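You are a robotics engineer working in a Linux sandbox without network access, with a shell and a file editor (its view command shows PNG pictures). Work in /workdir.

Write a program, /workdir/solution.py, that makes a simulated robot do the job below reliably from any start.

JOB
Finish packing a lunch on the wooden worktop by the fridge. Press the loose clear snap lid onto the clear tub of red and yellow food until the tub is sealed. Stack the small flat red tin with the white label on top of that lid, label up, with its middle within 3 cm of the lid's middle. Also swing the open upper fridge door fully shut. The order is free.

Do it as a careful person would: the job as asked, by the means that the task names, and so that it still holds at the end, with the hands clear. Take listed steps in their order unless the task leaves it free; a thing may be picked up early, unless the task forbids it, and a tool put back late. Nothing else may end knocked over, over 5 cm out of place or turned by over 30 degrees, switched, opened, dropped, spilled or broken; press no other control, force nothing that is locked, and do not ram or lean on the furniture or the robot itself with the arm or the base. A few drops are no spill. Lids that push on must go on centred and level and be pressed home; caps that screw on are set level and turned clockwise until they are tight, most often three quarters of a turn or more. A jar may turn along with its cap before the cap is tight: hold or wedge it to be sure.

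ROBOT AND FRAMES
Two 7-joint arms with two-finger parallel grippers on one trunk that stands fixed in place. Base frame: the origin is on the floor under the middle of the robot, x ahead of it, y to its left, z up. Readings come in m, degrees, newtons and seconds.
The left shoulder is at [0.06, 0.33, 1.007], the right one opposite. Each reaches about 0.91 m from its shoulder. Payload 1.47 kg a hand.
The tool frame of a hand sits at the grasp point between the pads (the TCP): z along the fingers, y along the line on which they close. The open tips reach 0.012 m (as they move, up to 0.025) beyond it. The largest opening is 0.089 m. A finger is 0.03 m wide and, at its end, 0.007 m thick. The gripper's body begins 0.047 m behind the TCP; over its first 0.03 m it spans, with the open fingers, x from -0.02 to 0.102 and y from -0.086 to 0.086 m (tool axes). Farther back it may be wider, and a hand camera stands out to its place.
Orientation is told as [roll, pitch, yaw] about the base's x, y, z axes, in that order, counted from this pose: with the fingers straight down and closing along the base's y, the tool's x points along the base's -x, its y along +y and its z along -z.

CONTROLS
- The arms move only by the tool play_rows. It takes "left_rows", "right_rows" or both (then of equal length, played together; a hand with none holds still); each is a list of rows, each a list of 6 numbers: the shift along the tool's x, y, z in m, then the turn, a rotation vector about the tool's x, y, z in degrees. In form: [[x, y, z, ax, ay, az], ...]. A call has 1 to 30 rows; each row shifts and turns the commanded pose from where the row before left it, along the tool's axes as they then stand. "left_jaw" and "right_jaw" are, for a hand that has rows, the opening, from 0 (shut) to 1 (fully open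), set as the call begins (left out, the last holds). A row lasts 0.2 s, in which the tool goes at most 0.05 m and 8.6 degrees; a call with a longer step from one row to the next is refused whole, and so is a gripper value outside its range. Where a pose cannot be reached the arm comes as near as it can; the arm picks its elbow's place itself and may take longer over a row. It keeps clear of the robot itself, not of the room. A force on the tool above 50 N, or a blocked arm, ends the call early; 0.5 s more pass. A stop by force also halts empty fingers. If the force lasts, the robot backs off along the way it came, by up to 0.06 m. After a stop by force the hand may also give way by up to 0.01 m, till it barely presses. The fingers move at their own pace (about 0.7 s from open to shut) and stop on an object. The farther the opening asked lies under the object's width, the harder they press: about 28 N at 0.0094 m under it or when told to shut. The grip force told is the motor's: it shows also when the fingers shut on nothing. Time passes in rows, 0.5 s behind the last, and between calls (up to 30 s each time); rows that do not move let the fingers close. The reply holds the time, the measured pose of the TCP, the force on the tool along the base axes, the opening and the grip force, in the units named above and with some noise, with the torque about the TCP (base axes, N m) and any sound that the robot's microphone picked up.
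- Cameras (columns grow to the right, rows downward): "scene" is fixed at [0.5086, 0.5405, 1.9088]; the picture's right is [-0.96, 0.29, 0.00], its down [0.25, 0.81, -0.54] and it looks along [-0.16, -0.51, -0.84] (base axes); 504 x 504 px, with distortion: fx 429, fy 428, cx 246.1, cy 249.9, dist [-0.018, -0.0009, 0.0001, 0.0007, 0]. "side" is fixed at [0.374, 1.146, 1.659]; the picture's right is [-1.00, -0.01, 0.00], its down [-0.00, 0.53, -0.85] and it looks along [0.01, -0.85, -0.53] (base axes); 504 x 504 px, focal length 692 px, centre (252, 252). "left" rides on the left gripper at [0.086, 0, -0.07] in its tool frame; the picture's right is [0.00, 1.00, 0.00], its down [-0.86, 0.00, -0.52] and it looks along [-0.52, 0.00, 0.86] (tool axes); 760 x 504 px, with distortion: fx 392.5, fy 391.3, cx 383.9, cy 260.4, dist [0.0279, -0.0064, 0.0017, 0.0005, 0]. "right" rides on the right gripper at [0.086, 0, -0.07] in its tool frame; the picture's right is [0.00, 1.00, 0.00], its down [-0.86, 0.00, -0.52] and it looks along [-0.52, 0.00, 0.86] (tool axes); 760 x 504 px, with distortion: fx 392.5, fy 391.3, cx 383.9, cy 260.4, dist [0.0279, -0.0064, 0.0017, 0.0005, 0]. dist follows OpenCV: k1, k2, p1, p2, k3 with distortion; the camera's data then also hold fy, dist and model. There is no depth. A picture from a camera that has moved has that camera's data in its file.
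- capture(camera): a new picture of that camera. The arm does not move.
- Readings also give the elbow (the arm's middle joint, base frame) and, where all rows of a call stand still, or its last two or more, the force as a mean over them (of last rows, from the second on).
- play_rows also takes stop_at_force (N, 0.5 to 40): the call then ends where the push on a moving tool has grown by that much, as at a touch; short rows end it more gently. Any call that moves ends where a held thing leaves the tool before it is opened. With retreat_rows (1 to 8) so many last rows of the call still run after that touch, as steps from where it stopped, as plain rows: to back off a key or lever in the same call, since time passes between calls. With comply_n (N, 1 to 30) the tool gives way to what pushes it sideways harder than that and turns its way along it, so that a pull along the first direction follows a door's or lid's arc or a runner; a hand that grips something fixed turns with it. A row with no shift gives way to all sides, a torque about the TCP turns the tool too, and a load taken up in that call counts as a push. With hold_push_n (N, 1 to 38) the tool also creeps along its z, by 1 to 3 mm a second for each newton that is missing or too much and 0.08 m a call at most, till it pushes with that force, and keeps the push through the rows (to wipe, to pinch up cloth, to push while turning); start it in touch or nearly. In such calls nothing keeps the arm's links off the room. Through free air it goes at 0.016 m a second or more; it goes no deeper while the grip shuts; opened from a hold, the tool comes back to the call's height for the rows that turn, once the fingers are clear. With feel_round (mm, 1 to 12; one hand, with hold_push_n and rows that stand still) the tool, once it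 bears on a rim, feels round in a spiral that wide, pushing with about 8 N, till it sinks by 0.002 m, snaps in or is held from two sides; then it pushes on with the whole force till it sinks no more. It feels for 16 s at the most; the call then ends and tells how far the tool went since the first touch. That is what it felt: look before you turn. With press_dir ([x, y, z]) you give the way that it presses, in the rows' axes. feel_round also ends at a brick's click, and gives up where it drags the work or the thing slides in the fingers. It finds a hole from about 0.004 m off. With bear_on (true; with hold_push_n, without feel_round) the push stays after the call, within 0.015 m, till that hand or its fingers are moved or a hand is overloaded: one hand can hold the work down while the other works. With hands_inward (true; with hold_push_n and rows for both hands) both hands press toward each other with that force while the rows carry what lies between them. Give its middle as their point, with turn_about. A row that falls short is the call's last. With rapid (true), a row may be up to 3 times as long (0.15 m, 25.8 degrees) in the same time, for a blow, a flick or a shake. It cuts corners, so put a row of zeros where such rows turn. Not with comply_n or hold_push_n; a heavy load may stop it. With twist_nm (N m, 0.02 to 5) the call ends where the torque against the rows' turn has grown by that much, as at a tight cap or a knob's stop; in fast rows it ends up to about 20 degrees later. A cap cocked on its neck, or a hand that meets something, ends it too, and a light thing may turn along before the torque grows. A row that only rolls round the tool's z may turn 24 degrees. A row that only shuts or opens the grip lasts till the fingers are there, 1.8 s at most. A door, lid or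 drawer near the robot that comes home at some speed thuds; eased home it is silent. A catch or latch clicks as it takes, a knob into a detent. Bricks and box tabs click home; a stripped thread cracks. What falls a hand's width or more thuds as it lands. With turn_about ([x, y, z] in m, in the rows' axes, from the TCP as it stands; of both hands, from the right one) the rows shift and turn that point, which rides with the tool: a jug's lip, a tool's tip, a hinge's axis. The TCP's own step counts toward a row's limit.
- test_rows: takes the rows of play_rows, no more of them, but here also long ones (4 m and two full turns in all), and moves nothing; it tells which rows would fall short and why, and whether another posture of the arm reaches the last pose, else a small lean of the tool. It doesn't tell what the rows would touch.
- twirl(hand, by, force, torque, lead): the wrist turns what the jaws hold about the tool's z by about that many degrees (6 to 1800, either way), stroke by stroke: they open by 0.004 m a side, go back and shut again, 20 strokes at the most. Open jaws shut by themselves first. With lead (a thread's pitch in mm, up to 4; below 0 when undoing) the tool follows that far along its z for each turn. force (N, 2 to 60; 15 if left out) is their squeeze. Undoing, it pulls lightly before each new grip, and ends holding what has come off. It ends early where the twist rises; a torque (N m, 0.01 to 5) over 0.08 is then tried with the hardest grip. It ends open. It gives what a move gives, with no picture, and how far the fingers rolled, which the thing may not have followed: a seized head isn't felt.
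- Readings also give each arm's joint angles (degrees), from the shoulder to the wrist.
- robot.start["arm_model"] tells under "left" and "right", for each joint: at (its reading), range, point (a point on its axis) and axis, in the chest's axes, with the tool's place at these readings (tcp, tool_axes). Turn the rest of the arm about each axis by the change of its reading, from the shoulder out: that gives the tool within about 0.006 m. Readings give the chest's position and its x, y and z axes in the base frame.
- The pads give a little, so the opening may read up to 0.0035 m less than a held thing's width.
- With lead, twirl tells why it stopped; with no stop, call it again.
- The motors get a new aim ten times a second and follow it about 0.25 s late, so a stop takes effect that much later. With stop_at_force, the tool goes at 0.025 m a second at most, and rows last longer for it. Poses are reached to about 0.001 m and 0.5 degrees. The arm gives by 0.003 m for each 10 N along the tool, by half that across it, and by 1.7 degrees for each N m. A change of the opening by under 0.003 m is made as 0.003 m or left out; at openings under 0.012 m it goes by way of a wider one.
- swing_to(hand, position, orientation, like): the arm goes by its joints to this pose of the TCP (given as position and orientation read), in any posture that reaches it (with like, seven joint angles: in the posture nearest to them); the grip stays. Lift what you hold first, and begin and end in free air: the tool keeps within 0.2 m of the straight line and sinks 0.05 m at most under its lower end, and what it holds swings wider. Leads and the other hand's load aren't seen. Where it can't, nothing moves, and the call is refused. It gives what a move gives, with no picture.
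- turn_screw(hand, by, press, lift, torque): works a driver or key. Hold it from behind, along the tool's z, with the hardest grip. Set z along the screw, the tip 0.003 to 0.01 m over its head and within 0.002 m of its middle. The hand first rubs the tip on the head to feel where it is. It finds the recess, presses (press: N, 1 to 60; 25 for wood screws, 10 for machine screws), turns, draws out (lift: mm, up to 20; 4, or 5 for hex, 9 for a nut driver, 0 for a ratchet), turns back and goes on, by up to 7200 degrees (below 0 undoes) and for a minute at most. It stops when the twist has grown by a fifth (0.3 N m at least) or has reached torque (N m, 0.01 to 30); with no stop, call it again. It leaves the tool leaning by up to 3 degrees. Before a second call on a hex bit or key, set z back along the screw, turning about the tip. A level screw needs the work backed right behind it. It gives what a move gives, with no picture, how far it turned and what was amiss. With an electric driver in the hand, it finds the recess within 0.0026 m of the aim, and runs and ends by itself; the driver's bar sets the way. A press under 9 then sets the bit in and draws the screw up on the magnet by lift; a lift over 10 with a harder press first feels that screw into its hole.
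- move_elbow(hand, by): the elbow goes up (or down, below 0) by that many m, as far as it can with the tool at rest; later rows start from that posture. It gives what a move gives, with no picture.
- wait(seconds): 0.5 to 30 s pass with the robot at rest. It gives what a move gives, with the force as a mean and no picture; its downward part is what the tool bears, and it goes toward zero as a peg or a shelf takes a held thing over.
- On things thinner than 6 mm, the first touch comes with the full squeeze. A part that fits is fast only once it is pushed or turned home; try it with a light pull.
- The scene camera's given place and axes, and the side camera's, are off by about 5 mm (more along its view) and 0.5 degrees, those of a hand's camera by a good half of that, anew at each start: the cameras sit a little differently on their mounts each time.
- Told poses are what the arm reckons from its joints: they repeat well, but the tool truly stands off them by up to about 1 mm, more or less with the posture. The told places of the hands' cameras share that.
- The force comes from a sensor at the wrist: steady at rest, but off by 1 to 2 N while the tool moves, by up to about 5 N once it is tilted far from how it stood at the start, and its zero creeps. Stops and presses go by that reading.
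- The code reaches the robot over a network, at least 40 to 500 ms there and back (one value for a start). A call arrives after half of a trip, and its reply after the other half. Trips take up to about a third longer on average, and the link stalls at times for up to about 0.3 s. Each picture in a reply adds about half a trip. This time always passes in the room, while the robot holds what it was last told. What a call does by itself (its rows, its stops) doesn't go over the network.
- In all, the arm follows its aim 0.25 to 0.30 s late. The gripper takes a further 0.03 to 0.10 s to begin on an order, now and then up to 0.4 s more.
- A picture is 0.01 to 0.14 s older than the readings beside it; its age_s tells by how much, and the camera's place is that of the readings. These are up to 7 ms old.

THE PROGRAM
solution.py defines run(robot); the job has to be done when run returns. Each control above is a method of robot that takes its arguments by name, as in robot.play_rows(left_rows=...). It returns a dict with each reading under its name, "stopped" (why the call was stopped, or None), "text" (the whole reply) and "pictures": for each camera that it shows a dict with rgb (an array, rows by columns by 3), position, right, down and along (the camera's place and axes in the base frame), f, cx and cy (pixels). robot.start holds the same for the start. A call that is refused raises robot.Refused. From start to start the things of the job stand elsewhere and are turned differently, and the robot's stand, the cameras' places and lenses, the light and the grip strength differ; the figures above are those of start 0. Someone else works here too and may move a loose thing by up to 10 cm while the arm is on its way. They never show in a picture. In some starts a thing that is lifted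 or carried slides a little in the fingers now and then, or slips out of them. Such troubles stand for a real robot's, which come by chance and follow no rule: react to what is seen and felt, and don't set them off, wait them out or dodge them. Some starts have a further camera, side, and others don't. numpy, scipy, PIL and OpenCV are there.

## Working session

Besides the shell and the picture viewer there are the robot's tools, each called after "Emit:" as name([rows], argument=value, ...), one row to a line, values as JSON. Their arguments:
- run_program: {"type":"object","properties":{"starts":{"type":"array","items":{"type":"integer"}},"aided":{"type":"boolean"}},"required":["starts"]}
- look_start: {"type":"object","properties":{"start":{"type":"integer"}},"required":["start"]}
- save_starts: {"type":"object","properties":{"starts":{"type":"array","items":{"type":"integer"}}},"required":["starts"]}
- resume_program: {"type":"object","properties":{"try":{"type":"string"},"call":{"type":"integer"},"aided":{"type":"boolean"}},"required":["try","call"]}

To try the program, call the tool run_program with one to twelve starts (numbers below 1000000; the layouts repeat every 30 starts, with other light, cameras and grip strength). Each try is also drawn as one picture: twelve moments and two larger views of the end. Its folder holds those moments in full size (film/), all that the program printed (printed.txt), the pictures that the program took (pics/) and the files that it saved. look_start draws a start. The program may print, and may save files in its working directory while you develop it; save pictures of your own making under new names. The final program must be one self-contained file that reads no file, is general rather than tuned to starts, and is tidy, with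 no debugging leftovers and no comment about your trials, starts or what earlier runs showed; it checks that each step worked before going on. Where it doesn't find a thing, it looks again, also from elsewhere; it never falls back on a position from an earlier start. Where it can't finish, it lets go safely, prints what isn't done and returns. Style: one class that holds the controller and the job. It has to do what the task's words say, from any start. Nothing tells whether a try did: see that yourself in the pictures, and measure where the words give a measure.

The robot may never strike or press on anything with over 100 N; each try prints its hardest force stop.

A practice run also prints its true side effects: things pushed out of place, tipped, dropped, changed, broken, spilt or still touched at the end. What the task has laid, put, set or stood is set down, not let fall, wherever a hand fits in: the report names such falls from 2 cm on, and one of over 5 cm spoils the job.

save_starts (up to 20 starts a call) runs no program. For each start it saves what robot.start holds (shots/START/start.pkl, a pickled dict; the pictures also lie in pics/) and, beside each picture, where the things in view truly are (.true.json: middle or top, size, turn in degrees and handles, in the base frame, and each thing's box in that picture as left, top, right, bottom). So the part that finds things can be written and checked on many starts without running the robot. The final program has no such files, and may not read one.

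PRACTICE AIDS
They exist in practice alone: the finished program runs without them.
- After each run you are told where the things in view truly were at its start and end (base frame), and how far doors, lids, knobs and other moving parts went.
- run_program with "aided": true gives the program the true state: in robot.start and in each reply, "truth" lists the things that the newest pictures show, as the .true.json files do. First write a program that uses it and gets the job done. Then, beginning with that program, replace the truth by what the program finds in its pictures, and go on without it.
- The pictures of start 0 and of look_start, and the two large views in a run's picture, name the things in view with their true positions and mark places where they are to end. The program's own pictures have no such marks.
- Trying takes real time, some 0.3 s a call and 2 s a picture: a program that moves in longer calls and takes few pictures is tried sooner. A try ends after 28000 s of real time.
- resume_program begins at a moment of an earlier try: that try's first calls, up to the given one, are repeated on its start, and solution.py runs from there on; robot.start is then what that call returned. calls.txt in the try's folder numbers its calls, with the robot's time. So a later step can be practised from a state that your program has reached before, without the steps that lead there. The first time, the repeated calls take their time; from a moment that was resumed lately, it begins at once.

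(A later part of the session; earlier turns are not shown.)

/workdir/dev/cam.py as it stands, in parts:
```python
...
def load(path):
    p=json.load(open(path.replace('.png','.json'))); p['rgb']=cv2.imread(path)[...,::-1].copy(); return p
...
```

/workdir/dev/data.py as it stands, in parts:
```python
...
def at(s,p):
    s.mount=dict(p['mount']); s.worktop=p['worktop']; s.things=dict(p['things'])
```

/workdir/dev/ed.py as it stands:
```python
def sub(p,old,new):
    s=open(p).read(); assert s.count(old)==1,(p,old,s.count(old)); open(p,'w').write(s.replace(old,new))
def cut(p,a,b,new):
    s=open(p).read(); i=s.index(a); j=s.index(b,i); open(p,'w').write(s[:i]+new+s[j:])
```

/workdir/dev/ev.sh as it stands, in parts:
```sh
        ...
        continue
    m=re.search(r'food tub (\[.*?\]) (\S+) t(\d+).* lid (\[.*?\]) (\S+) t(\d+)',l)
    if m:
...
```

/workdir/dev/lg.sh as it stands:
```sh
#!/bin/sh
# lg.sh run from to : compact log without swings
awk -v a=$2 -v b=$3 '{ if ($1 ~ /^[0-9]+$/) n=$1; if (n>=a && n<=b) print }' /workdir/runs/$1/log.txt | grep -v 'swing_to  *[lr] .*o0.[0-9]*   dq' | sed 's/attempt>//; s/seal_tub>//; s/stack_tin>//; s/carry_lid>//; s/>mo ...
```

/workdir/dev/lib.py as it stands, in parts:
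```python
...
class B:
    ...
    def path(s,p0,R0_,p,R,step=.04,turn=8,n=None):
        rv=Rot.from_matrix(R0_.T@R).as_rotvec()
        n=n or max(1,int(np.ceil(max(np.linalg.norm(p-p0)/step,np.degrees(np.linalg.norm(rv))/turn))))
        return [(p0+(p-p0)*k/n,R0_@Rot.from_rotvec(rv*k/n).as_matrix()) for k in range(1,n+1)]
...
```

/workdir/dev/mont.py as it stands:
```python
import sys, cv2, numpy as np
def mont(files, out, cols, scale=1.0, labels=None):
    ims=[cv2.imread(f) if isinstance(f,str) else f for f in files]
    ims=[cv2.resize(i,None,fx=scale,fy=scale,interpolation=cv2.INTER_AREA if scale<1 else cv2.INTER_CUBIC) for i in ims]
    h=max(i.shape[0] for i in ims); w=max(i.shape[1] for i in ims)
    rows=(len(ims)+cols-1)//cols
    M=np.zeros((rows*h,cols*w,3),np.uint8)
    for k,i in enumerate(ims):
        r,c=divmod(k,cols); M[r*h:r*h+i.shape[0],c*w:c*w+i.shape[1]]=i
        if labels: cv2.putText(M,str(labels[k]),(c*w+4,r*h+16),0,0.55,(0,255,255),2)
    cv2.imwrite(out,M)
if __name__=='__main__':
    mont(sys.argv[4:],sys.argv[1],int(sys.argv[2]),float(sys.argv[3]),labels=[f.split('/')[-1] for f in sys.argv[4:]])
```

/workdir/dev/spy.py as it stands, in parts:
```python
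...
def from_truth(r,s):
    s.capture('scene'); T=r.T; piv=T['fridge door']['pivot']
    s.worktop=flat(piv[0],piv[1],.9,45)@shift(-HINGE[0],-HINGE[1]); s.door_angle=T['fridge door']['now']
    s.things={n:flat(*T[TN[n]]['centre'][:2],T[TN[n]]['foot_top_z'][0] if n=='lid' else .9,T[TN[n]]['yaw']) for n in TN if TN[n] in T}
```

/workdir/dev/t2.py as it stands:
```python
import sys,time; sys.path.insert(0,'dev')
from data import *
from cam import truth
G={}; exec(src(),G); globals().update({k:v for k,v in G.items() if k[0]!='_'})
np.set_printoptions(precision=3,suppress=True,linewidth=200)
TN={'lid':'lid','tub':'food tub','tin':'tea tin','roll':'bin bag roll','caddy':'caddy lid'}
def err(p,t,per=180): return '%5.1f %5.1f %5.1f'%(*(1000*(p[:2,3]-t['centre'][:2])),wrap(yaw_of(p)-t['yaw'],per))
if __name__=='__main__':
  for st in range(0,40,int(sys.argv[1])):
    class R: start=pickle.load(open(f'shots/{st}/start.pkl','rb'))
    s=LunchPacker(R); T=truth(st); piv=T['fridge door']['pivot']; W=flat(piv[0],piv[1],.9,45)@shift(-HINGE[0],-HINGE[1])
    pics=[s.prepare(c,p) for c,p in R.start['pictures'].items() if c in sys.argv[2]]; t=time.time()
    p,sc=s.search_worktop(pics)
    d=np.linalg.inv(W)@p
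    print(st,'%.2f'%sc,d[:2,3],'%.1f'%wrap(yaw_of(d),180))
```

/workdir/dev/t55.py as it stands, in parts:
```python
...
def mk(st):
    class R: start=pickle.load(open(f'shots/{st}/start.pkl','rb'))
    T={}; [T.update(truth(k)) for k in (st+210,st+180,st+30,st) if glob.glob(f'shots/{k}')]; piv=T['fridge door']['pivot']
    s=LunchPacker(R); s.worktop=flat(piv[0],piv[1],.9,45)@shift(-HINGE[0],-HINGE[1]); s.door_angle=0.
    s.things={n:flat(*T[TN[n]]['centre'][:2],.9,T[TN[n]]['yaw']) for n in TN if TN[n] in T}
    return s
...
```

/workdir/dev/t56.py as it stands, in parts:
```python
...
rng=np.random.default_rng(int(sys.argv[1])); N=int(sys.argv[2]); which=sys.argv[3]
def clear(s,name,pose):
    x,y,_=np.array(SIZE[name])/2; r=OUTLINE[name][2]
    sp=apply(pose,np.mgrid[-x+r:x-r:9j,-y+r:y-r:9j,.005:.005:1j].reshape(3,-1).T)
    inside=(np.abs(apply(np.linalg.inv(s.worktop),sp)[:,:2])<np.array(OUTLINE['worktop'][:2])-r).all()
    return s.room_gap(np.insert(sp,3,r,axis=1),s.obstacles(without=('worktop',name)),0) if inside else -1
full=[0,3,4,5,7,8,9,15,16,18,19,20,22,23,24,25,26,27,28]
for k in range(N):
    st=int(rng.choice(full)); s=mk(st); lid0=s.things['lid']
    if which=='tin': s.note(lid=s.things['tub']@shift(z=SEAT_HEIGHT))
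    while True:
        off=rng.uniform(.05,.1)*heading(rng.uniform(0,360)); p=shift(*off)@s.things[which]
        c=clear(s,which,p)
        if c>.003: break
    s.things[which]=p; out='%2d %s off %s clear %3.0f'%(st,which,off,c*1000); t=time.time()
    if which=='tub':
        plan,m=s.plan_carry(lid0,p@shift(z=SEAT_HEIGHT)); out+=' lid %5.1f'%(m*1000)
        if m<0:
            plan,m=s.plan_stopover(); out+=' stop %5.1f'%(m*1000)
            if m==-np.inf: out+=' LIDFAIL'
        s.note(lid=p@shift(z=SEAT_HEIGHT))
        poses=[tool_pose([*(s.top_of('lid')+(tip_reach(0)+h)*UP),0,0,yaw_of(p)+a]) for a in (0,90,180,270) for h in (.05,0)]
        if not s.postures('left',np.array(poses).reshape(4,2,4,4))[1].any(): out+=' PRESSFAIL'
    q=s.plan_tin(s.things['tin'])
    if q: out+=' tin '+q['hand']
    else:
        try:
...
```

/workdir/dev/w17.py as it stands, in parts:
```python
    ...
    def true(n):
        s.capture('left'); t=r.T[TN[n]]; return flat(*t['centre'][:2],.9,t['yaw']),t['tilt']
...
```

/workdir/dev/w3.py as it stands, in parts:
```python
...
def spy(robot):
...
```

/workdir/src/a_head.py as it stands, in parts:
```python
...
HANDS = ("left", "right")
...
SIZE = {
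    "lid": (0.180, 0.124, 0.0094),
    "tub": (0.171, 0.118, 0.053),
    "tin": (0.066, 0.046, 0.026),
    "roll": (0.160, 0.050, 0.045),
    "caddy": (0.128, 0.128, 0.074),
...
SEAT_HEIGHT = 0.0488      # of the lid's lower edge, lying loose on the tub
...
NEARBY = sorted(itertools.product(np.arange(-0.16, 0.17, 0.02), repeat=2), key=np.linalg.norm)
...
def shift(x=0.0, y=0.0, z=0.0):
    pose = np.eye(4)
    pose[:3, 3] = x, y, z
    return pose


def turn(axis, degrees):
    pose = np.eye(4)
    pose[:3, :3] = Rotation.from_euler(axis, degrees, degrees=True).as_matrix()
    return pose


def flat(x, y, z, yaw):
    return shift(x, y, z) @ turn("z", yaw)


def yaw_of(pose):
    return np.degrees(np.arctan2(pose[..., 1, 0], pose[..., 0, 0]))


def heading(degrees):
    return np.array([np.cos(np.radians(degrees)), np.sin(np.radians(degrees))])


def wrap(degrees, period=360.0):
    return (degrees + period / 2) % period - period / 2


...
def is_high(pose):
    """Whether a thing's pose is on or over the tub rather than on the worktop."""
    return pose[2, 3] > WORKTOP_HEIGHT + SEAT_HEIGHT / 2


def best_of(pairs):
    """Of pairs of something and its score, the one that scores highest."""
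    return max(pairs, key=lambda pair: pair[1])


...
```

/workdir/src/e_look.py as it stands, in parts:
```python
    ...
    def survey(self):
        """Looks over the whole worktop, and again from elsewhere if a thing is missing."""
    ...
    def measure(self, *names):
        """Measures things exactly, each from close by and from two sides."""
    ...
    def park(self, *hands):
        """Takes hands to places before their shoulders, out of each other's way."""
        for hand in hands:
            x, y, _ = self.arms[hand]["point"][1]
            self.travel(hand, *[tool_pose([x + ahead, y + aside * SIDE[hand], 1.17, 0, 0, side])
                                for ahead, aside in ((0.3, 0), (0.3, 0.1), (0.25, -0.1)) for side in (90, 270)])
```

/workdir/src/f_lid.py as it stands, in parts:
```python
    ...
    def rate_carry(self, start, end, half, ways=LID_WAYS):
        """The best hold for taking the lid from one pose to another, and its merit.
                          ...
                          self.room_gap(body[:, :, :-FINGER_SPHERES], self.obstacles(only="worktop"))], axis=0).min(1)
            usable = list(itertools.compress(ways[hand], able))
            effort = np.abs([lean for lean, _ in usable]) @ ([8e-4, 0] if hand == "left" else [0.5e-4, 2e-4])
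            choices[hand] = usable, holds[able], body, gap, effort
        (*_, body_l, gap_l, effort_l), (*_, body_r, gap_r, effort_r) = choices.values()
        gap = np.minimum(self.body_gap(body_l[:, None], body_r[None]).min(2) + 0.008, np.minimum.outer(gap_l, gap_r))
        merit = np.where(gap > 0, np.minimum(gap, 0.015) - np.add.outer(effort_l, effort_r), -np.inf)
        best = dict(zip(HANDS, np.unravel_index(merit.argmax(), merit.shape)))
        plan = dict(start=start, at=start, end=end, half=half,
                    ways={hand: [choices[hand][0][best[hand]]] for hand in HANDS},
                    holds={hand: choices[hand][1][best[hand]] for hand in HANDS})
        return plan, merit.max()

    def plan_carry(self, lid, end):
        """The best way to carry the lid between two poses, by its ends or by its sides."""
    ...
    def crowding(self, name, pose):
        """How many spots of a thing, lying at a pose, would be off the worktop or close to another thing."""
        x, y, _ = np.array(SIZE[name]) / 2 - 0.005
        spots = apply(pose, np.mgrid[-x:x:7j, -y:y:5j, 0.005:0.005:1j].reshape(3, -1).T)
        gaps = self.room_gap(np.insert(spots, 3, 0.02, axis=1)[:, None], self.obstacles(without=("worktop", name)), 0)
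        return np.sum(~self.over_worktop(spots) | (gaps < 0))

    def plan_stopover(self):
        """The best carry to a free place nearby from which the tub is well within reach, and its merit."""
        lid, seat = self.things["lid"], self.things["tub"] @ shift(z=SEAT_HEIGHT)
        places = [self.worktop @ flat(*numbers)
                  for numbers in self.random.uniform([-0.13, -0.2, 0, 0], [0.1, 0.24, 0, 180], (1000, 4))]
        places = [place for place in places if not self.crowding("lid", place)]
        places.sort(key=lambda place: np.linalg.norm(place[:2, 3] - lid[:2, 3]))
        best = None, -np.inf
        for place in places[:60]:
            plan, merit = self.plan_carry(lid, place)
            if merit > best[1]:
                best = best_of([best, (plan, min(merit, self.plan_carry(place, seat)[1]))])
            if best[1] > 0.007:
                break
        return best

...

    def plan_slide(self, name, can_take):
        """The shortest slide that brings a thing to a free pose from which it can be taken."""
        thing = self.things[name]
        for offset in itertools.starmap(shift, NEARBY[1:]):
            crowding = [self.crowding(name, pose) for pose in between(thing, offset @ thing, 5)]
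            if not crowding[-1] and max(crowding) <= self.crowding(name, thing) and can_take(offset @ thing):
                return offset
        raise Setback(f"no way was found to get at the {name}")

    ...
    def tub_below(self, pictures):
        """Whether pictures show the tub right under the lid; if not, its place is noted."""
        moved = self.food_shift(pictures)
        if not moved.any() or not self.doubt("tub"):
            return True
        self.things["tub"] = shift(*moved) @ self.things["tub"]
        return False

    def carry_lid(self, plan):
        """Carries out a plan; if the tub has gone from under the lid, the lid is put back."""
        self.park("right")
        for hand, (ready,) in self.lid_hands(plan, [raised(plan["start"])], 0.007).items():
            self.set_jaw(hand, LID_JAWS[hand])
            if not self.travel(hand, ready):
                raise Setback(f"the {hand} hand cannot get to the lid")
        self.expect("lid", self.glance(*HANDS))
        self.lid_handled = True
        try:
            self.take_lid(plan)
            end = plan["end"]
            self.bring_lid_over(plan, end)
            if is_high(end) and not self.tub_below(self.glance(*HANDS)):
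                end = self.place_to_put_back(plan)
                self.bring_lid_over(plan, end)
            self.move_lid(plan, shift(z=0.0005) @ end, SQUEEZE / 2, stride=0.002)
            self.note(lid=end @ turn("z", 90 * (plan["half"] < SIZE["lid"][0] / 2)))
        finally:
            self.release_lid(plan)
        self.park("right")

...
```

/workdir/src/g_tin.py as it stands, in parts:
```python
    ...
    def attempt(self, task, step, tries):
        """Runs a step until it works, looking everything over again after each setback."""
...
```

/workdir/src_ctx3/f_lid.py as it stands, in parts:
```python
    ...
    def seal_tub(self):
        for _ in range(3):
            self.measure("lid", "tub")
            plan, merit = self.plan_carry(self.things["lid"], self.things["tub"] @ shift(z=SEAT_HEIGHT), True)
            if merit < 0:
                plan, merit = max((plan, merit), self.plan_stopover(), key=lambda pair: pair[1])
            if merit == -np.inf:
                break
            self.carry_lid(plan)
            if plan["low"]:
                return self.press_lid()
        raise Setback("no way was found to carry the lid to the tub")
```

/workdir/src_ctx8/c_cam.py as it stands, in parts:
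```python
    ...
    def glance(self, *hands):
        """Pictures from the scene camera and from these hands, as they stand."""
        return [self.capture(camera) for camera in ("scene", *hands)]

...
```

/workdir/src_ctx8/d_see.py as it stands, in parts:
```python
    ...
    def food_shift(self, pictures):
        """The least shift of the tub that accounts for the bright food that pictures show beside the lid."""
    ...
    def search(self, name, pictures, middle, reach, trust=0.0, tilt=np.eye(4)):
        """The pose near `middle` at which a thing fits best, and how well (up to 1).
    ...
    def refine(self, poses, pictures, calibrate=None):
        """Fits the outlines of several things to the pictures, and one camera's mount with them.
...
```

```bash
cd /workdir; dev/lg.sh 062_start333 60 125 190 | cut -c1-190; cat dev/show.py
```

```text
60 t106 put_lid_on>bring_lid_over>move_lid  l [0.5468,0.3939,1.0126] F[7.8,7.9,-0.2] o0.0451 r [0.4006,0.2506,1.0149] F[-7.3,-7.4,-0.6] o0.0000   
61 t108 put_lid_on>bring_lid_over>move_lid  l [0.5472,0.3931,0.9995] F[6.3,6.7,0.0] o0.0451 r [0.4004,0.2501,1.001] F[-5.6,-6.3,-0.6] o0.0000   
62 t109 put_lid_on>bring_lid_over>move_lid  l [0.5474,0.393,0.9857] F[3.9,3.8,-0.1] o0.0451 r [0.3996,0.2501,0.9878] F[-3.6,-3.4,-0.3] o0.0000   
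63 put_lid_on>glance scene tub [0.413,0.377,0.927] -131.0 t0 tin [0.588,0.229,0.913] 178.0 t0 lid [0.472,0.318,0.964] 44.0 t1 [0.958,0.97]
64 put_lid_on>glance left tub [0.413,0.377,0.927] -131.0 t0 tin [0.588,0.229,0.913] 178.0 t0 lid [0.472,0.318,0.964] 44.0 t1 [0.958,0.97]
65 put_lid_on>glance right tub [0.413,0.377,0.927] -131.0 t0 tin [0.588,0.229,0.913] 178.0 t0 lid [0.472,0.318,0.964] 44.0 t1 [0.958,0.97]
66 t112 put_lid_on>bring_lid_over>move_lid  l [0.5463,0.3938,0.9997] F[7.0,7.4,-0.2] o0.0451 r [0.3999,0.2506,1.0002] F[-6.8,-6.7,-0.4] o0.0000   
67 t113 put_lid_on>bring_lid_over>move_lid  l [0.5474,0.3934,1.0134] F[7.3,7.5,-0.1] o0.0451 r [0.4004,0.2507,1.0154] F[-6.7,-6.8,-0.9] o0.0000   
68 t115 put_lid_on>bring_lid_over>move_lid  l [0.5115,0.4031,1.0137] F[7.1,7.6,0.1] o0.0451 r [0.3644,0.2603,1.0147] F[-5.9,-7.4,-0.3] o0.0000   
69 t116 put_lid_on>bring_lid_over>move_lid  l [0.4766,0.4124,1.0132] F[7.0,7.8,-0.2] o0.0451 r [0.3296,0.2695,1.0148] F[-6.0,-7.1,-0.4] o0.0000   
70 t118 put_lid_on>bring_lid_over>move_lid  l [0.4412,0.4228,1.0141] F[8.3,8.0,0.0] o0.0451 r [0.2942,0.2804,1.014] F[-7.3,-7.0,-0.9] o0.0000   
71 t120 put_lid_on>bring_lid_over>move_lid  l [0.4064,0.433,1.0137] F[8.1,7.2,0.0] o0.0451 r [0.2608,0.2896,1.0153] F[-7.5,-6.6,-0.6] o0.0000   
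72 t122 put_lid_on>bring_lid_over>move_lid  l [0.3705,0.4431,1.0135] F[7.7,7.5,0.1] o0.0451 r [0.2252,0.299,1.0147] F[-6.8,-7.1,-0.3] o0.0000   
73 t124 put_lid_on>bring_lid_over>move_lid  l [0.3715,0.4439,0.9514] F[6.0,6.6,2.6] o0.0451 r [0.2275,0.2987,0.953] F[-4.3,-5.8,1.6] o0.0000   
74 t126 put_lid_on>bring_lid_over>move_lid  l [0.3714,0.443,0.9378] F[5.5,4.5,4.1] o0.0455 r [0.2273,0.2989,0.9441] F[-3.0,-6.0,7.2] o0.0000   
75 t128 put_lid_on>move_lid  l [0.3714,0.4426,0.9318] F[0.9,1.1,9.7] o0.0449 r [0.2278,0.3004,0.9382] F[-2.9,-8.5,16.1] o0.0000   
76 t130 put_lid_on>release_lid  l [0.371,0.4428,0.9321] F[2.6,1.0,7.4] o0.0451 r [0.2277,0.3005,0.9381] F[-2.1,-5.6,14.6] o0.0000   
77 t131 put_lid_on>release_lid  l [0.3707,0.4428,0.9324] F[1.4,1.1,5.9] o0.0451 r [0.2276,0.3006,0.9381] F[-1.7,-4.3,12.0] o0.0000   
78 t132 put_lid_on>release_lid  l [0.3704,0.4425,0.9333] F[1.7,0.9,5.0] o0.0451 r [0.2276,0.3006,0.9377] F[-1.2,-2.7,9.5] o0.0000   
79 t133 put_lid_on>release_lid  l [0.3695,0.4422,0.9346] F[1.6,1.0,4.5] o0.0451 r [0.2274,0.3007,0.9374] F[-1.6,-4.2,8.0] o0.0000   
80 t134 put_lid_on>release_lid  l [0.3733,0.4462,0.9324] F[-1.9,-2.1,2.8] o0.0451 r [0.2241,0.2971,0.9367] F[1.6,2.1,5.4] o0.0000   
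81 t136 put_lid_on>release_lid  l [0.3736,0.4467,0.9815] F[-0.2,0.3,-0.1] o0.0451 r [0.2217,0.2955,0.9814] F[0.5,0.7,0.1] o0.0000   
85 t144 put_lid_on>plan_to_tub>measure>look>set_jaw  l [0.3738,0.4467,0.9811] F[0.0,0.1,-0.1] o0.0000   
89 put_lid_on>plan_to_tub>measure>look left tub [0.413,0.38,0.927] -129.0 t0 tin [0.588,0.229,0.913] 178.0 t0 lid [0.295,0.373,0.936] 51.0 t25 [0.896,0.976]
92 put_lid_on>plan_to_tub>measure>look left tub [0.413,0.38,0.927] -129.0 t0 tin [0.588,0.229,0.913] 178.0 t0 lid [0.295,0.373,0.936] 51.0 t25 [0.896,0.976]
94 put_lid_on>plan_to_tub>measure>look left tub [0.413,0.38,0.927] -129.0 t0 tin [0.588,0.229,0.913] 178.0 t0 lid [0.295,0.373,0.936] 51.0 t25 [0.896,0.976]
97 put_lid_on>plan_to_tub>measure>look left tub [0.413,0.38,0.927] -129.0 t0 tin [0.588,0.229,0.913] 178.0 t0 lid [0.295,0.373,0.936] 51.0 t25 [0.896,0.976]
   # search lid [0.3149 0.3897 0.9   ] 50.3 score 0.26
   # search tub [0.4121 0.3816 0.9   ] 53.4 score 0.65
99 put_lid_on>plan_to_tub>measure>look left tub [0.413,0.38,0.927] -129.0 t0 tin [0.588,0.229,0.913] 178.0 t0 lid [0.295,0.373,0.936] 51.0 t25 [0.896,0.976]
102 put_lid_on>plan_to_tub>measure>look left tub [0.413,0.38,0.927] -129.0 t0 tin [0.588,0.229,0.913] 178.0 t0 lid [0.295,0.373,0.936] 51.0 t25 [0.896,0.976]
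104 put_lid_on>plan_to_tub>measure>look left tub [0.413,0.38,0.927] -129.0 t0 tin [0.588,0.229,0.913] 178.0 t0 lid [0.295,0.373,0.936] 51.0 t25 [0.896,0.976]
107 put_lid_on>plan_to_tub>measure>look left tub [0.413,0.38,0.927] -129.0 t0 tin [0.588,0.229,0.913] 178.0 t0 lid [0.295,0.373,0.936] 51.0 t25 [0.896,0.976]
   # search lid [0.3059 0.3807 0.9   ] 52.4 score 0.27
   # search tub [0.4121 0.3816 0.9   ] 51.1 score 0.68
110 put_lid_on>plan_to_tub>measure>look left tub [0.413,0.38,0.927] -129.0 t0 tin [0.588,0.229,0.913] 178.0 t0 lid [0.295,0.373,0.936] 51.0 t25 [0.896,0.976]
114 put_lid_on>plan_to_tub>measure>look left tub [0.413,0.38,0.927] -129.0 t0 tin [0.588,0.229,0.913] 178.0 t0 lid [0.295,0.373,0.936] 51.0 t25 [0.896,0.976]
116 put_lid_on>plan_to_tub>measure>look left tub [0.413,0.38,0.927] -129.0 t0 tin [0.588,0.229,0.913] 178.0 t0 lid [0.295,0.373,0.936] 51.0 t25 [0.896,0.976]
119 put_lid_on>plan_to_tub>measure>look left tub [0.413,0.38,0.927] -129.0 t0 tin [0.588,0.229,0.913] 178.0 t0 lid [0.295,0.373,0.936] 51.0 t25 [0.896,0.976]
   # search lid [0.3059 0.3837 0.9   ] 52.4 score 0.25
   # search tub [0.4121 0.3816 0.9   ] 53.4 score 0.66
   # refine lid [0.3065 0.3841 0.9   ] 57.3 c0.42 tub [0.4121 0.3808 0.9   ] 50.9 c0.91
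124 survey>look left tub [0.413,0.38,0.927] -129.0 t0 tin [0.588,0.229,0.913] 178.0 t0 lid [0.295,0.373,0.936] 51.0 t25 [0.896,0.976]
import sys,pickle,cv2; sys.path.insert(0,'/workdir/dev')
from mont import mont
# show.py cols scale run:n,n,n run:n
ims=[];lab=[]
for a in sys.argv[3:]:
    run,ns=a.split(':'); d=pickle.load(open(f'/workdir/runs/{run}/data.pkl','rb')); L={p['n']:p for p in d['log']}
    for n in ns.split(','): ims.append(cv2.imdecode(L[int(n)]['rgb'],1)[...,::-1].copy()); lab.append(run[4:]+':'+n)
mont(ims,'/tmp/m.png',int(sys.argv[1]),float(sys.argv[2]),lab)
```

```bash
cd /workdir; python dev/show.py 3 0.7 062_start333:63,64,65; cat dev/t45.py | head -40; grep -l food_shift dev/*.py
```

```text
from t2 import *
rows=[]
for st in map(int,sys.argv[1:]):
    S=pickle.load(open(f'shots/{st}/start.pkl','rb'))
    rows.append(np.hstack([cv2.resize(S['pictures'][c]['rgb'][...,::-1],None,fx=.55,fy=.55,interpolation=cv2.INTER_AREA) for c in ('scene','left','right')]))
    cv2.putText(rows[-1],str(st),(5,20),0,.7,(0,255,0),2)
cv2.imwrite('/tmp/m.png',np.vstack(rows))
dev/rep.py
dev/t18.py
dev/t25.py
dev/t30.py
dev/t35.py
dev/w6.py
dev/w9.py
```

View /tmp/m.png

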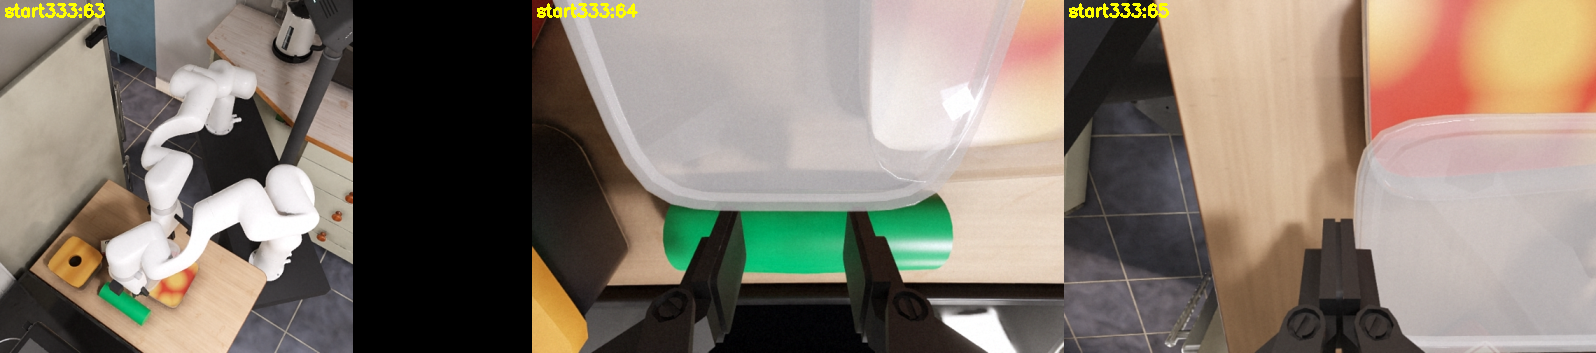

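```bash
cd /workdir; cat dev/rep.py | head -50; cat dev/data.py | head -40
```

```text
import sys,glob,re
for f in sorted(glob.glob('/workdir/runs/'+sys.argv[1]+'/log.txt')):
    L=open(f).read().split('\n'); out=[]
    for i,l in enumerate(L):
        if '# plan' in l: out.append('plan h'+l.split()[3]+' '+l.split()[5])
        if 'food_shift' in l: out.append('food '+' '.join('%.0f'%(1e3*float(x)) for x in re.findall(r'-?\d+\.\d*',l)))
        if 'press_lid>capture' in l:
            t=re.search(r'food tub \[(.*?)\] (\S+)',l); d=re.search(r' lid \[(.*?)\] (\S+) t(\d+)',l)
            a=[float(x) for x in t[1].split(',')]; b=[float(x) for x in d[1].split(',')]
            out.append('off %.0f %.0f t%s'%(1e3*(b[0]-a[0]),1e3*(b[1]-a[1]),d[3]))
        if 'press_lid>lower' in l and 'stop_at' in l or 'rub_lid' in l: out.append(('rub' if 'rub_lid' in l else 'z')+'%.1f'%(1e3*float(re.search(r'l \[.*?, .*?, (.*?)\]',l)[1])-982.8))
        if 'snap' in l: out.append('SNAP'+re.search(r'F\[.*?, .*?, (.*?)\]',l)[1])
        if 'survey>look>capture' in l and (not out or out[-1]!='survey'): out.append('survey')
        if 'END' in l: out.append(l[9:])
        if 'REFUSED' in l: out.append('REFUSED')
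    print(f.split('/')[-2],*out,sep=' | ')
import pickle,glob,numpy as np,cv2,sys
sys.path.insert(0,'/workdir/dev')
from mont import mont
from scipy.spatial.transform import Rotation
def loadall(pat='runs/017_start*'):
    D={}
    for f in glob.glob(pat+'/data.pkl'): D[int(f.split('start')[1].split('/')[0])]=pickle.load(open(f,'rb'))
    return dict(sorted(D.items()))
def src(*parts):
    return ''.join(open(f).read() for f in sorted(glob.glob('/workdir/src/*.py')))
def packer(G,d):
    class R: start=d['start']
    s=G['LunchPacker'](R); T=d['truth']; piv=T['fridge door']['pivot']
    s.worktop=G['flat'](piv[0],piv[1],.9,45)@G['shift'](-G['HINGE'][0],-G['HINGE'][1]); pics=[]
    for p in d['log']:
        for h in ('left','right'): s.state[h+'_joint angles']=p['joints'][h]; s.state[h+'_opening']=p['opening'][h]
        pics.append(s.prepare(p['camera'],p))
    return s,pics
def load(G,run,want=lambda p:True):
    d=pickle.load(open(f'/workdir/runs/{run}/data.pkl','rb'))
    class R: start=d['start']
    s=G['LunchPacker'](R); pics=[]
    for p in d['log']:
        if not want(p): continue
        p=dict(p); p['rgb']=cv2.imdecode(p['rgb'],1)
        for h in ('left','right'): s.state[h+'_joint angles']=p['joints'][h]; s.state[h+'_opening']=p['opening'][h]
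        for h in ('left','right'):
            s.state[h+'_grasp_force']=p['grip'][h] if 'grip' in p else 20*(p['tag'].endswith('stack_tin>capture') and h=='left')
            s.state[h+'_position']=p['tool'][h][:3,3]; s.state[h+'_orientation']=Rotation.from_matrix(p['tool'][h][:3,:3]@np.diag([-1.,1,-1])).as_euler('xyz',degrees=True)
        s.mount=dict(p['mount']); pics.append(s.prepare(p['camera'],p))
    return s,pics
def at(s,p):
    s.mount=dict(p['mount']); s.worktop=p['worktop']; s.things=dict(p['things'])
```

```bash
cd /workdir; cat > dev/t58.py <<'P'
from t2 import *
s,pics=load(G,'062_start333',lambda p:p['n'] in(63,64,65)); at(s,pics[0]); s.door_angle=0.
print({n:(p[:2,3],round(yaw_of(p))) for n,p in s.things.items()})
plan,m=s.plan_carry(s.things['lid'],s.things['tub']@shift(z=SEAT_HEIGHT)); plan['at']=shift(z=.009)@plan['end']; print(plan['ways'],m)
d=s.food_shift(pics); print('shift',d); s.things['tub']=shift(*d)@s.things['tub']
for off in NEARBY:
    o=shift(*off)
    if not s.crowding('lid',o@s.things['lid']): print(np.array(off),s.rate_carry(plan['at'],o@plan['start'],plan['half'],plan['ways'])[1])
P
python dev/t58.py
```

```text
{'lid': (array([0.296, 0.368]), 45), 'tub': (array([0.472, 0.32 ]), 45), 'roll': (array([0.572, 0.427]), 135), 'caddy': (array([0.701, 0.28 ]), 44), 'tin': (array([0.588, 0.23 ]), 178)}
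{'left': [((0, 0), 180)], 'right': [((-3, -10), 90)]} 0.0016367093432810606
shift [-0.06  0.05]
[-0.04  0.04] -inf
[-0.02  0.06] -inf
[-0.04  0.06] -inf
[-0.06  0.04] -inf
[-0.    0.08] -inf
[-0.02  0.08] -inf
[-0.06  0.06] -inf
[-0.04  0.08] -inf
[-0.   0.1] -inf
[-0.06  0.08] -inf
[-0.08  0.06] -inf
[0.02 0.1 ] -inf
[-0.02  0.1 ] -inf
[-0.04  0.1 ] -inf
[-0.    0.12] -inf
[0.02 0.12] -inf
[-0.02  0.12] -inf
[0.04 0.12] -inf
[-0.    0.14] -inf
[0.02 0.14] -inf
[0.04 0.14] -inf
[0.06 0.14] -inf
[0.02 0.16] -inf
[0.04 0.16] -inf
[0.06 0.16] -inf
[0.08 0.16] -inf
```

```bash
cd /workdir; python - <<'P'
import sys; sys.path.insert(0,'dev')
from ed import *
cut('src/f_lid.py','    def plan_stopover(self):','    def plan_slide','''    def free_places(self):
        """Poses at which the lid would lie free on the worktop, from its noted one outward."""
        lid = self.things["lid"]
        places = [self.worktop @ flat(*numbers)
                  for numbers in self.random.uniform([-0.13, -0.2, 0, 0], [0.1, 0.24, 0, 180], (1000, 4))]
        places.sort(key=lambda place: np.linalg.norm(place[:2, 3] - lid[:2, 3]))
        return (place for place in places if not self.crowding("lid", place))

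    def plan_stopover(self):
        """The best carry to a free place nearby from which the tub is well within reach, and its merit."""
        lid, seat = self.things["lid"], self.things["tub"] @ shift(z=SEAT_HEIGHT)
        best = None, -np.inf
        for place in itertools.islice(self.free_places(), 60):
            plan, merit = self.plan_carry(lid, place)
            if merit > best[1]:
                best = best_of([best, (plan, min(merit, self.plan_carry(place, seat)[1]))])
            if best[1] > 0.007:
                break
        return best

    def place_to_put_back(self, plan):
        """The free place nearest to the held lid's start at which the hands can set it down."""
        if self.crowding("lid", self.things["lid"]):
            hold = np.linalg.inv(self.things["lid"]) @ plan["start"]
            for place in self.free_places():
                end = place @ hold
                end = end @ turn("z", 180 * (end[:2, 0] @ plan["at"][:2, 0] < 0))
                if self.rate_carry(plan["at"], end, plan["half"], plan["ways"])[1] > -0.005:
                    return end
        return plan["start"]

''')
P
python - <<'P'
s=open('/workdir/dev/t56.py').read()
s=s[:s.index('for k in range(N):')]+'''for k in range(N):
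    st=int(rng.choice(full)); s=mk(st); lid0=s.things['lid']
    plan,m=s.plan_carry(lid0,s.things['tub']@shift(z=SEAT_HEIGHT))
    if m<0: continue
    plan['at']=shift(z=.009)@plan['end']
    while True:
        off=rng.uniform(.05,.1)*heading(rng.uniform(0,360)); p=shift(*off)@s.things['tub']
        s.things.pop('lid'); c=clear(s,'tub',p); s.things['lid']=lid0
        if c>.003: break
    s.things['tub']=p; out='%2d off %s'%(st,off); t=time.time()
    if not s.crowding('lid',lid0): print(out,'free'); continue
    end=s.place_to_put_back(plan); out+=' put %s %.0f %.1fs'%((end-plan['start'])[:2,3],wrap(yaw_of(end)-yaw_of(plan['start'])),time.time()-t)
    if end is plan['start']: out+=' PUTFAIL'
    s.things['lid']=lid=end@turn('z',90*(plan['half']<.08)); plan,m=s.plan_carry(lid,p@shift(z=SEAT_HEIGHT)); out+=' lid %5.1f'%(m*1000)
    if m<0:
        plan,m2=s.plan_stopover(); out+=' stop %5.1f'%(m2*1000)
        if max(m,m2)==-np.inf: out+=' LIDFAIL'
    print(out,flush=True)
'''
open('/workdir/dev/t59.py','w').write(s)
P
(timeout 400 python dev/t59.py 1 200 tub > /tmp/mc_a.txt 2>&1 &) ; timeout 400 python dev/t59.py 2 200 tub > /tmp/mc_b.txt 2>&1; sleep 3; wc -l /tmp/mc_[ab].txt; grep -c free /tmp/mc_[ab].txt;  grep -c stop /tmp/mc_[ab].txt; grep -h "FAIL\|Error" /tmp/mc_[ab].txt | head -20; grep -v free /tmp/mc_a.txt | head -20
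```

```text
  173 /tmp/mc_a.txt
  180 /tmp/mc_b.txt
  353 total
/tmp/mc_a.txt:96
/tmp/mc_b.txt:103
/tmp/mc_a.txt:19
/tmp/mc_b.txt:20
 3 off [-0.08   0.023] put [0. 0.] 0 0.6s PUTFAIL lid  -inf stop  -inf LIDFAIL
16 off [-0.057 -0.023] put [0. 0.] 0 2.9s PUTFAIL lid  14.2
22 off [-0.073  0.023] put [0. 0.] 0 0.6s PUTFAIL lid  -inf stop  -inf LIDFAIL
 3 off [-0.046  0.075] put [0. 0.] 0 0.5s PUTFAIL lid  -6.1 stop  -inf
 3 off [-0.073 -0.027] put [0. 0.] 0 2.1s PUTFAIL lid   6.2
 7 off [-0.025  0.071] put [0. 0.] 0 1.3s PUTFAIL lid  -inf stop  -inf LIDFAIL
 7 off [-0.053  0.052] put [0. 0.] 0 2.0s PUTFAIL lid  12.2
16 off [-0.07  -0.035] put [0. 0.] 0 2.9s PUTFAIL lid  14.2
26 off [-0.034  0.081] put [0. 0.] 0 1.3s PUTFAIL lid   3.6
22 off [-0.045  0.078] put [0. 0.] 0 0.6s PUTFAIL lid  -inf stop  -inf LIDFAIL
 7 off [-0.073  0.052] put [0. 0.] 0 2.1s PUTFAIL lid   5.6
 7 off [-0.038  0.054] put [0. 0.] 0 2.1s PUTFAIL lid  10.5
22 off [-0.078  0.059] put [0. 0.] 0 0.5s PUTFAIL lid  -inf stop  -inf LIDFAIL
 7 off [-0.034  0.066] put [0. 0.] 0 1.6s PUTFAIL lid  -0.9 stop  -1.7
 7 off [-0.028  0.078] put [0. 0.] 0 3.2s PUTFAIL lid  -inf stop  -inf LIDFAIL
22 off [-0.068 -0.007] put [0. 0.] 0 3.2s PUTFAIL lid  -inf stop  -inf LIDFAIL
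 9 off [-0.055  0.068] put [0. 0.] 0 2.1s PUTFAIL lid  -inf stop  -inf LIDFAIL
 3 off [-0.072  0.005] put [0. 0.] 0 1.0s PUTFAIL lid  -inf stop  -inf LIDFAIL
 7 off [-0.046  0.052] put [0. 0.] 0 1.9s PUTFAIL lid  12.6
16 off [-0.056 -0.023] put [0. 0.] 0 2.9s PUTFAIL lid  14.2
16 off [-0.037  0.09 ] put [ 0.167 -0.149] 9 0.4s lid   2.5
15 off [-0.085 -0.021] put [-0.026  0.058] 1 0.1s lid  -3.5 stop  -3.6
25 off [-0.029  0.084] put [-0.042  0.059] 22 0.2s lid   8.2
 9 off [0.02  0.067] put [-0.021 -0.006] 78 0.0s lid  12.6
 7 off [-0.005  0.079] put [-0.042  0.059] 22 0.1s lid  -inf stop   0.8
25 off [-0.011  0.073] put [-0.042  0.059] 22 0.4s lid  10.0
27 off [-0.018  0.09 ] put [-0.007  0.021] 35 0.0s lid  14.8
23 off [-0.06   0.056] put [-0.042  0.058] 22 0.1s lid   8.4
 0 off [-0.049  0.076] put [-0.034  0.035] 63 0.1s lid   3.2
23 off [-0.04  0.04] put [-0.031  0.044] -16 0.1s lid   9.7
 3 off [-0.08   0.023] put [0. 0.] 0 0.6s PUTFAIL lid  -inf stop  -inf LIDFAIL
23 off [-0.065  0.022] put [-0.031  0.044] -16 0.1s lid   9.7
23 off [-0.013  0.059] put [-0.007  0.021] 35 0.0s lid   2.8
 8 off [-0.058 -0.03 ] put [-0.014  0.028] -8 0.1s lid  11.5
27 off [-0.025  0.086] put [-0.007  0.021] 35 0.0s lid  14.8
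18 off [-0.071  0.059] put [-0.011  0.04 ] -42 0.1s lid  12.0
28 off [-0.028  0.071] put [-0.007  0.022] 35 0.1s lid   3.5
28 off [-0.051  0.047] put [-0.042  0.059] 22 0.2s lid  10.0
23 off [-0.051  0.002] put [-0.013  0.028] -8 0.1s lid   9.5
16 off [-0.057 -0.023] put [0. 0.] 0 2.9s PUTFAIL lid  14.2
```

```bash
cd /workdir; cat > dev/t60.py <<'P'
from t2 import *
import glob,re,os
cases=[]
for f in sorted(glob.glob('runs/0[3-6]*/log.txt')):
    run=f.split('/')[1]
    if int(run[:3])<38 or not os.path.exists(f[:-7]+'data.pkl'): continue
    L=open(f).read().split('\n')
    for i,l in enumerate(L):
        if re.search(r'carry_lid>glance>capture scene',l) and 'move_lid' in L[i-1]:
            m=re.search(r'food tub (\[.*?\]) (\S+) t(\d+).* lid (\[.*?\]) (\S+) t(\d+)',L[i+2])
            if m and np.hypot(*np.subtract(eval(m[1]),eval(m[4]))[:2])>.02: cases.append((run,int(l.split()[0])))
print(len(cases)); pickle.dump(cases,open('/tmp/cases.pkl','wb'))
for run,n in cases:
    s,pics=load(G,run,lambda p:n<=p['n']<=n+2); at(s,pics[0]); t=pics[2]['truth']['food tub']
    d=s.food_shift(pics); rough=shift(*d)@s.things['tub']
    pose,sc=s.search('tub',pics,rough[:3,3],0.03,trust=.6)
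    P,c=s.refine(dict(tub=pose),pics)
    print(run,n,'move',(1000*(t['centre'][:2]-s.things['tub'][:2,3])).round(),'| rough',err(rough,t),'| search',err(pose,t),'%.2f'%sc,'| refine',err(P['tub'],t),c['tub'],flush=True)
P
python dev/t60.py
```

```text
17
046_start183 60 move [-59. -72.] | rough  -0.9  12.1   0.4 | search -33.9   9.1  86.1 0.21 | refine -36.9   6.3  88.6 0.21
046_start186 57 move [ 36. -43.] | rough  -6.3   3.0  -0.5 | search -12.3  -9.0   0.5 0.15 | refine -12.6  -8.4   0.2 0.25
046_start191 77 move [-55.  81.] | rough  -5.2 -11.4   1.3 | search   0.8  -2.4  -1.1 0.61 | refine   0.6  -0.5   0.1 0.62
058_start290 64 move [52. -1.] | rough  -1.6   0.7  -0.4 | search  -1.6   0.7   0.2 0.12 | refine  -1.6   0.9   0.3 0.67
058_start292 67 move [  9. -64.] | rough   0.7  13.9   0.3 | search   0.7   1.9   1.1 0.08 | refine   0.1   1.8  -0.4 0.4
058_start293 59 move [-27.  68.] | rough   7.1   1.9   0.4 | search   1.1  -1.1   0.9 0.39 | refine  -0.7  -1.5   0.8 0.68
058_start295 63 move [57. 24.] | rough  -6.8  -3.7   0.1 | search  23.2  29.3   6.1 -0.00 | refine  24.6  25.5   0.3 0.42
058_start297 59 move [-25.  86.] | rough   4.8 -15.8   1.0 | search  -1.2  -0.8  -0.7 0.42 | refine   1.5  -0.1   0.2 0.47
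059_start301 63 move [ 49. -19.] | rough  -9.0   9.0   0.2 | search -27.0 -12.0 -88.7 0.03 | refine -21.0  -1.8  89.5 0.16
059_start307 66 move [ 46. -27.] | rough   4.1   7.4   0.3 | search   4.1   4.4  -8.5 0.12 | refine   1.2   1.9  -0.3 0.53
059_start310 103 move [ 67. -19.] | rough  -6.9   8.9   0.4 | search  -3.9  -0.1   1.8 0.08 | refine   0.7   2.5   0.0 0.41
060_start307 66 move [76.  2.] | rough -25.8 -12.5  -0.7 | search  -7.8  -9.5   2.1 0.23 | refine   2.0   0.8  -0.3 0.48
060_start313 65 move [42. 51.] | rough  -2.2  -1.1  -0.7 | search  -5.2  -7.1  -1.0 0.36 | refine  -2.0  -2.1  -0.8 0.58
062_start325 61 move [-1. 54.] | rough  -8.8 -13.9   0.1 | search  -2.8  -1.9  -0.9 0.23 | refine  -2.5  -2.2  -0.2 0.37
062_start327 60 move [45. 35.] | rough  -5.3 -14.8  -0.2 | search  -2.3  -8.8  -1.7 0.22 | refine  -1.6  -8.9   0.3 0.31
062_start333 63 move [-59.  57.] | rough  -0.9  -7.4  -4.5 | search  -6.9  -7.4  -2.5 0.28 | refine   4.4  -1.9  -1.0 0.26
062_start338 61 move [-13. -76.] | rough   2.6   6.1   1.1 | search  -3.4   0.1  -1.5 0.31 | refine  -0.4   1.8   1.7 0.57
```

```bash
cd /workdir; python - <<'P'
import sys; sys.path.insert(0,'dev')
from ed import *
cut('src/f_lid.py','    def place_to_put_back(self','    def plan_slide','''    def place_to_set_down(self, plan):
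        """Where the held lid is to go once the tub has been moved: back, to a free place or, if none is in reach, after it."""
        if self.crowding("lid", self.things["lid"]):
            for place in itertools.chain(self.free_places(), [self.things["tub"] @ shift(z=SEAT_HEIGHT)]):
                end = place @ plan["quarter"]
                end = end @ turn("z", 180 * (end[:2, 0] @ plan["at"][:2, 0] < 0))
                if self.rate_carry(plan["at"], end, plan["half"], plan["ways"])[1] > -np.inf:
                    return end
        return plan["start"]

''')
sub('src/f_lid.py','''plan = dict(start=start, at=start, end=end, half=half,
''','''plan = dict(start=start, at=start, end=end, half=half, quarter=turn("z", 90 * (half < SIZE["lid"][0] / 2)),
''')
sub('src/f_lid.py','''            if is_high(end) and not self.tub_below(self.glance(*HANDS)):
                end = self.place_to_put_back(plan)
''','''            for _ in range(3):
                if not is_high(end) or self.tub_below(self.glance(*HANDS)):
                    break
                end = self.place_to_set_down(plan)
''')
sub('src/f_lid.py','''end @ turn("z", 90 * (plan["half"] < SIZE["lid"][0] / 2)))''','''end @ plan["quarter"])''')
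sub('src/f_lid.py','''if the tub has gone from under the lid, the lid is put back."""''','''if the tub has gone from under the lid, the lid is set down elsewhere."""''')
sub('dev/t59.py','s.place_to_put_back','s.place_to_set_down')
sub('dev/t59.py',"    s.things['lid']=lid=","    if is_high(end): print(out,'FOLLOW',flush=True); continue\n    s.things['lid']=lid=")
sub('dev/t60.py',"P,c=s.refine(dict(tub=pose),pics)","P,c=s.refine(dict(tub=rough),pics)")
P
(timeout 400 python dev/t59.py 1 200 tub > /tmp/mc_a.txt 2>&1 &) ; python dev/t60.py | cut -d'|' -f1,2,4;  timeout 400 python dev/t59.py 2 200 tub > /tmp/mc_b.txt 2>&1; sleep 3; wc -l /tmp/mc_[ab].txt; grep -c FOLLOW /tmp/mc_[ab].txt; grep -h "FAIL\|Error" /tmp/mc_[ab].txt | head -30
```

```text
17
046_start183 60 move [-59. -72.] | rough  -0.9  12.1   0.4 | refine   2.6   0.7   1.0 0.29
046_start186 57 move [ 36. -43.] | rough  -6.3   3.0  -0.5 | refine  -3.8  -1.1  -2.0 0.3
046_start191 77 move [-55.  81.] | rough  -5.2 -11.4   1.3 | refine   0.6  -0.5   0.1 0.62
058_start290 64 move [52. -1.] | rough  -1.6   0.7  -0.4 | refine  -1.6   0.9   0.2 0.66
058_start292 67 move [  9. -64.] | rough   0.7  13.9   0.3 | refine   0.1   1.8  -0.4 0.4
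058_start293 59 move [-27.  68.] | rough   7.1   1.9   0.4 | refine  -0.7  -1.5   0.8 0.68
058_start295 63 move [57. 24.] | rough  -6.8  -3.7   0.1 | refine  -0.5   0.0  -0.4 0.47
058_start297 59 move [-25.  86.] | rough   4.8 -15.8   1.0 | refine  -2.1 -13.9   0.1 0.35
059_start301 63 move [ 49. -19.] | rough  -9.0   9.0   0.2 | refine   2.5   8.4  -0.1 0.37
059_start307 66 move [ 46. -27.] | rough   4.1   7.4   0.3 | refine   1.2   1.9  -0.3 0.53
059_start310 103 move [ 67. -19.] | rough  -6.9   8.9   0.4 | refine   0.7   2.5   0.0 0.41
060_start307 66 move [76.  2.] | rough -25.8 -12.5  -0.7 | refine -23.0 -16.7  -5.4 0.21
060_start313 65 move [42. 51.] | rough  -2.2  -1.1  -0.7 | refine   3.3   3.6  -1.0 0.6
062_start325 61 move [-1. 54.] | rough  -8.8 -13.9   0.1 | refine -11.5 -11.1  -0.4 0.31
062_start327 60 move [45. 35.] | rough  -5.3 -14.8  -0.2 | refine  -3.1 -15.3   0.4 0.28
062_start333 63 move [-59.  57.] | rough  -0.9  -7.4  -4.5 | refine   4.4  -1.9  -1.0 0.26
062_start338 61 move [-13. -76.] | rough   2.6   6.1   1.1 | refine  -0.8   1.9   1.1 0.53
  177 /tmp/mc_a.txt
  180 /tmp/mc_b.txt
  357 total
/tmp/mc_a.txt:12
/tmp/mc_b.txt:18
 3 off [-0.046  0.075] put [0. 0.] 0 0.9s PUTFAIL lid  -6.1 stop  -inf
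 7 off [-0.025  0.071] put [0. 0.] 0 3.4s PUTFAIL lid  -inf stop  -inf LIDFAIL
22 off [-0.045  0.078] put [0. 0.] 0 1.1s PUTFAIL lid  -inf stop  -inf LIDFAIL
22 off [-0.078  0.059] put [0. 0.] 0 0.6s PUTFAIL lid  -inf stop  -inf LIDFAIL
 7 off [-0.034  0.066] put [0. 0.] 0 1.7s PUTFAIL lid  -0.9 stop  -1.7
 7 off [-0.028  0.078] put [0. 0.] 0 1.4s PUTFAIL lid  -inf stop  -inf LIDFAIL
22 off [-0.053  0.075] put [0. 0.] 0 1.8s PUTFAIL lid  -inf stop  -inf LIDFAIL
 7 off [-0.05   0.076] put [0. 0.] 0 1.5s PUTFAIL lid   5.6
 3 off [-0.062  0.065] put [0. 0.] 0 0.6s PUTFAIL lid  -inf stop  -inf LIDFAIL
 3 off [-0.059  0.065] put [0. 0.] 0 0.7s PUTFAIL lid  -inf stop  -inf LIDFAIL
```

```bash
cd /workdir; python - <<'P'
import sys; sys.path.insert(0,'dev')
from ed import *
sub('src/f_lid.py','''        self.things["tub"] = shift(*moved) @ self.things["tub"]
''','''        self.things.update(self.refine(dict(tub=shift(*moved) @ self.things["tub"]), pictures)[0])
''')
P
cat > dev/w19.py <<'P'
def run(robot):
    r,s=spy(robot); from_truth(r,s); rng=np.random.default_rng(int(1e4*abs(robot.start['left_position'][2]))+3)
    s.door_angle=35.; s.park('right'); s.survey()
    old=s.plan_to_tub; cr=s.crowding; fp=s.free_places; ps=s.place_to_set_down; first=[1]
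    def fake():
        if not first: return old()
        first.pop(); s.measure('lid','tub'); true=s.things['tub']
        for _ in range(40):
            s.things['tub']=shift(*(rng.uniform(.05,.09)*heading(rng.uniform(0,360))))@true@turn('z',rng.normal(0,2))
            plan,m=s.plan_carry(s.things['lid'],s.things['tub']@shift(z=SEAT_HEIGHT))
            if m>0.002 and s.rate_carry(plan['end'],shift(*(true-s.things['tub'])[:3,3])@plan['end'],plan['half'],plan['ways'])[1]>0: break
        print('fake',(1000*(s.things['tub']-true)[:2,3]).round()); return plan
    def follow(plan):
        s.crowding=lambda *a:1; s.free_places=lambda:[]
        e=ps(plan); s.crowding=cr; s.free_places=fp; t=r.T['food tub']
        print('follow',is_high(e),(1000*(e[:2,3]-t['centre'][:2])).round(),'%.0f'%wrap(yaw_of(e)-t['yaw'],90)); return e
    s.plan_to_tub=fake; s.place_to_set_down=follow
    try: print(s.attempt('seal',s.seal_tub,4))
    finally: pickle.dump(dict(start=dict(robot.start),log=r.log,truth=r.T),open('data.pkl','wb'))
P
./build.sh w19
```

```text
(no output)
```

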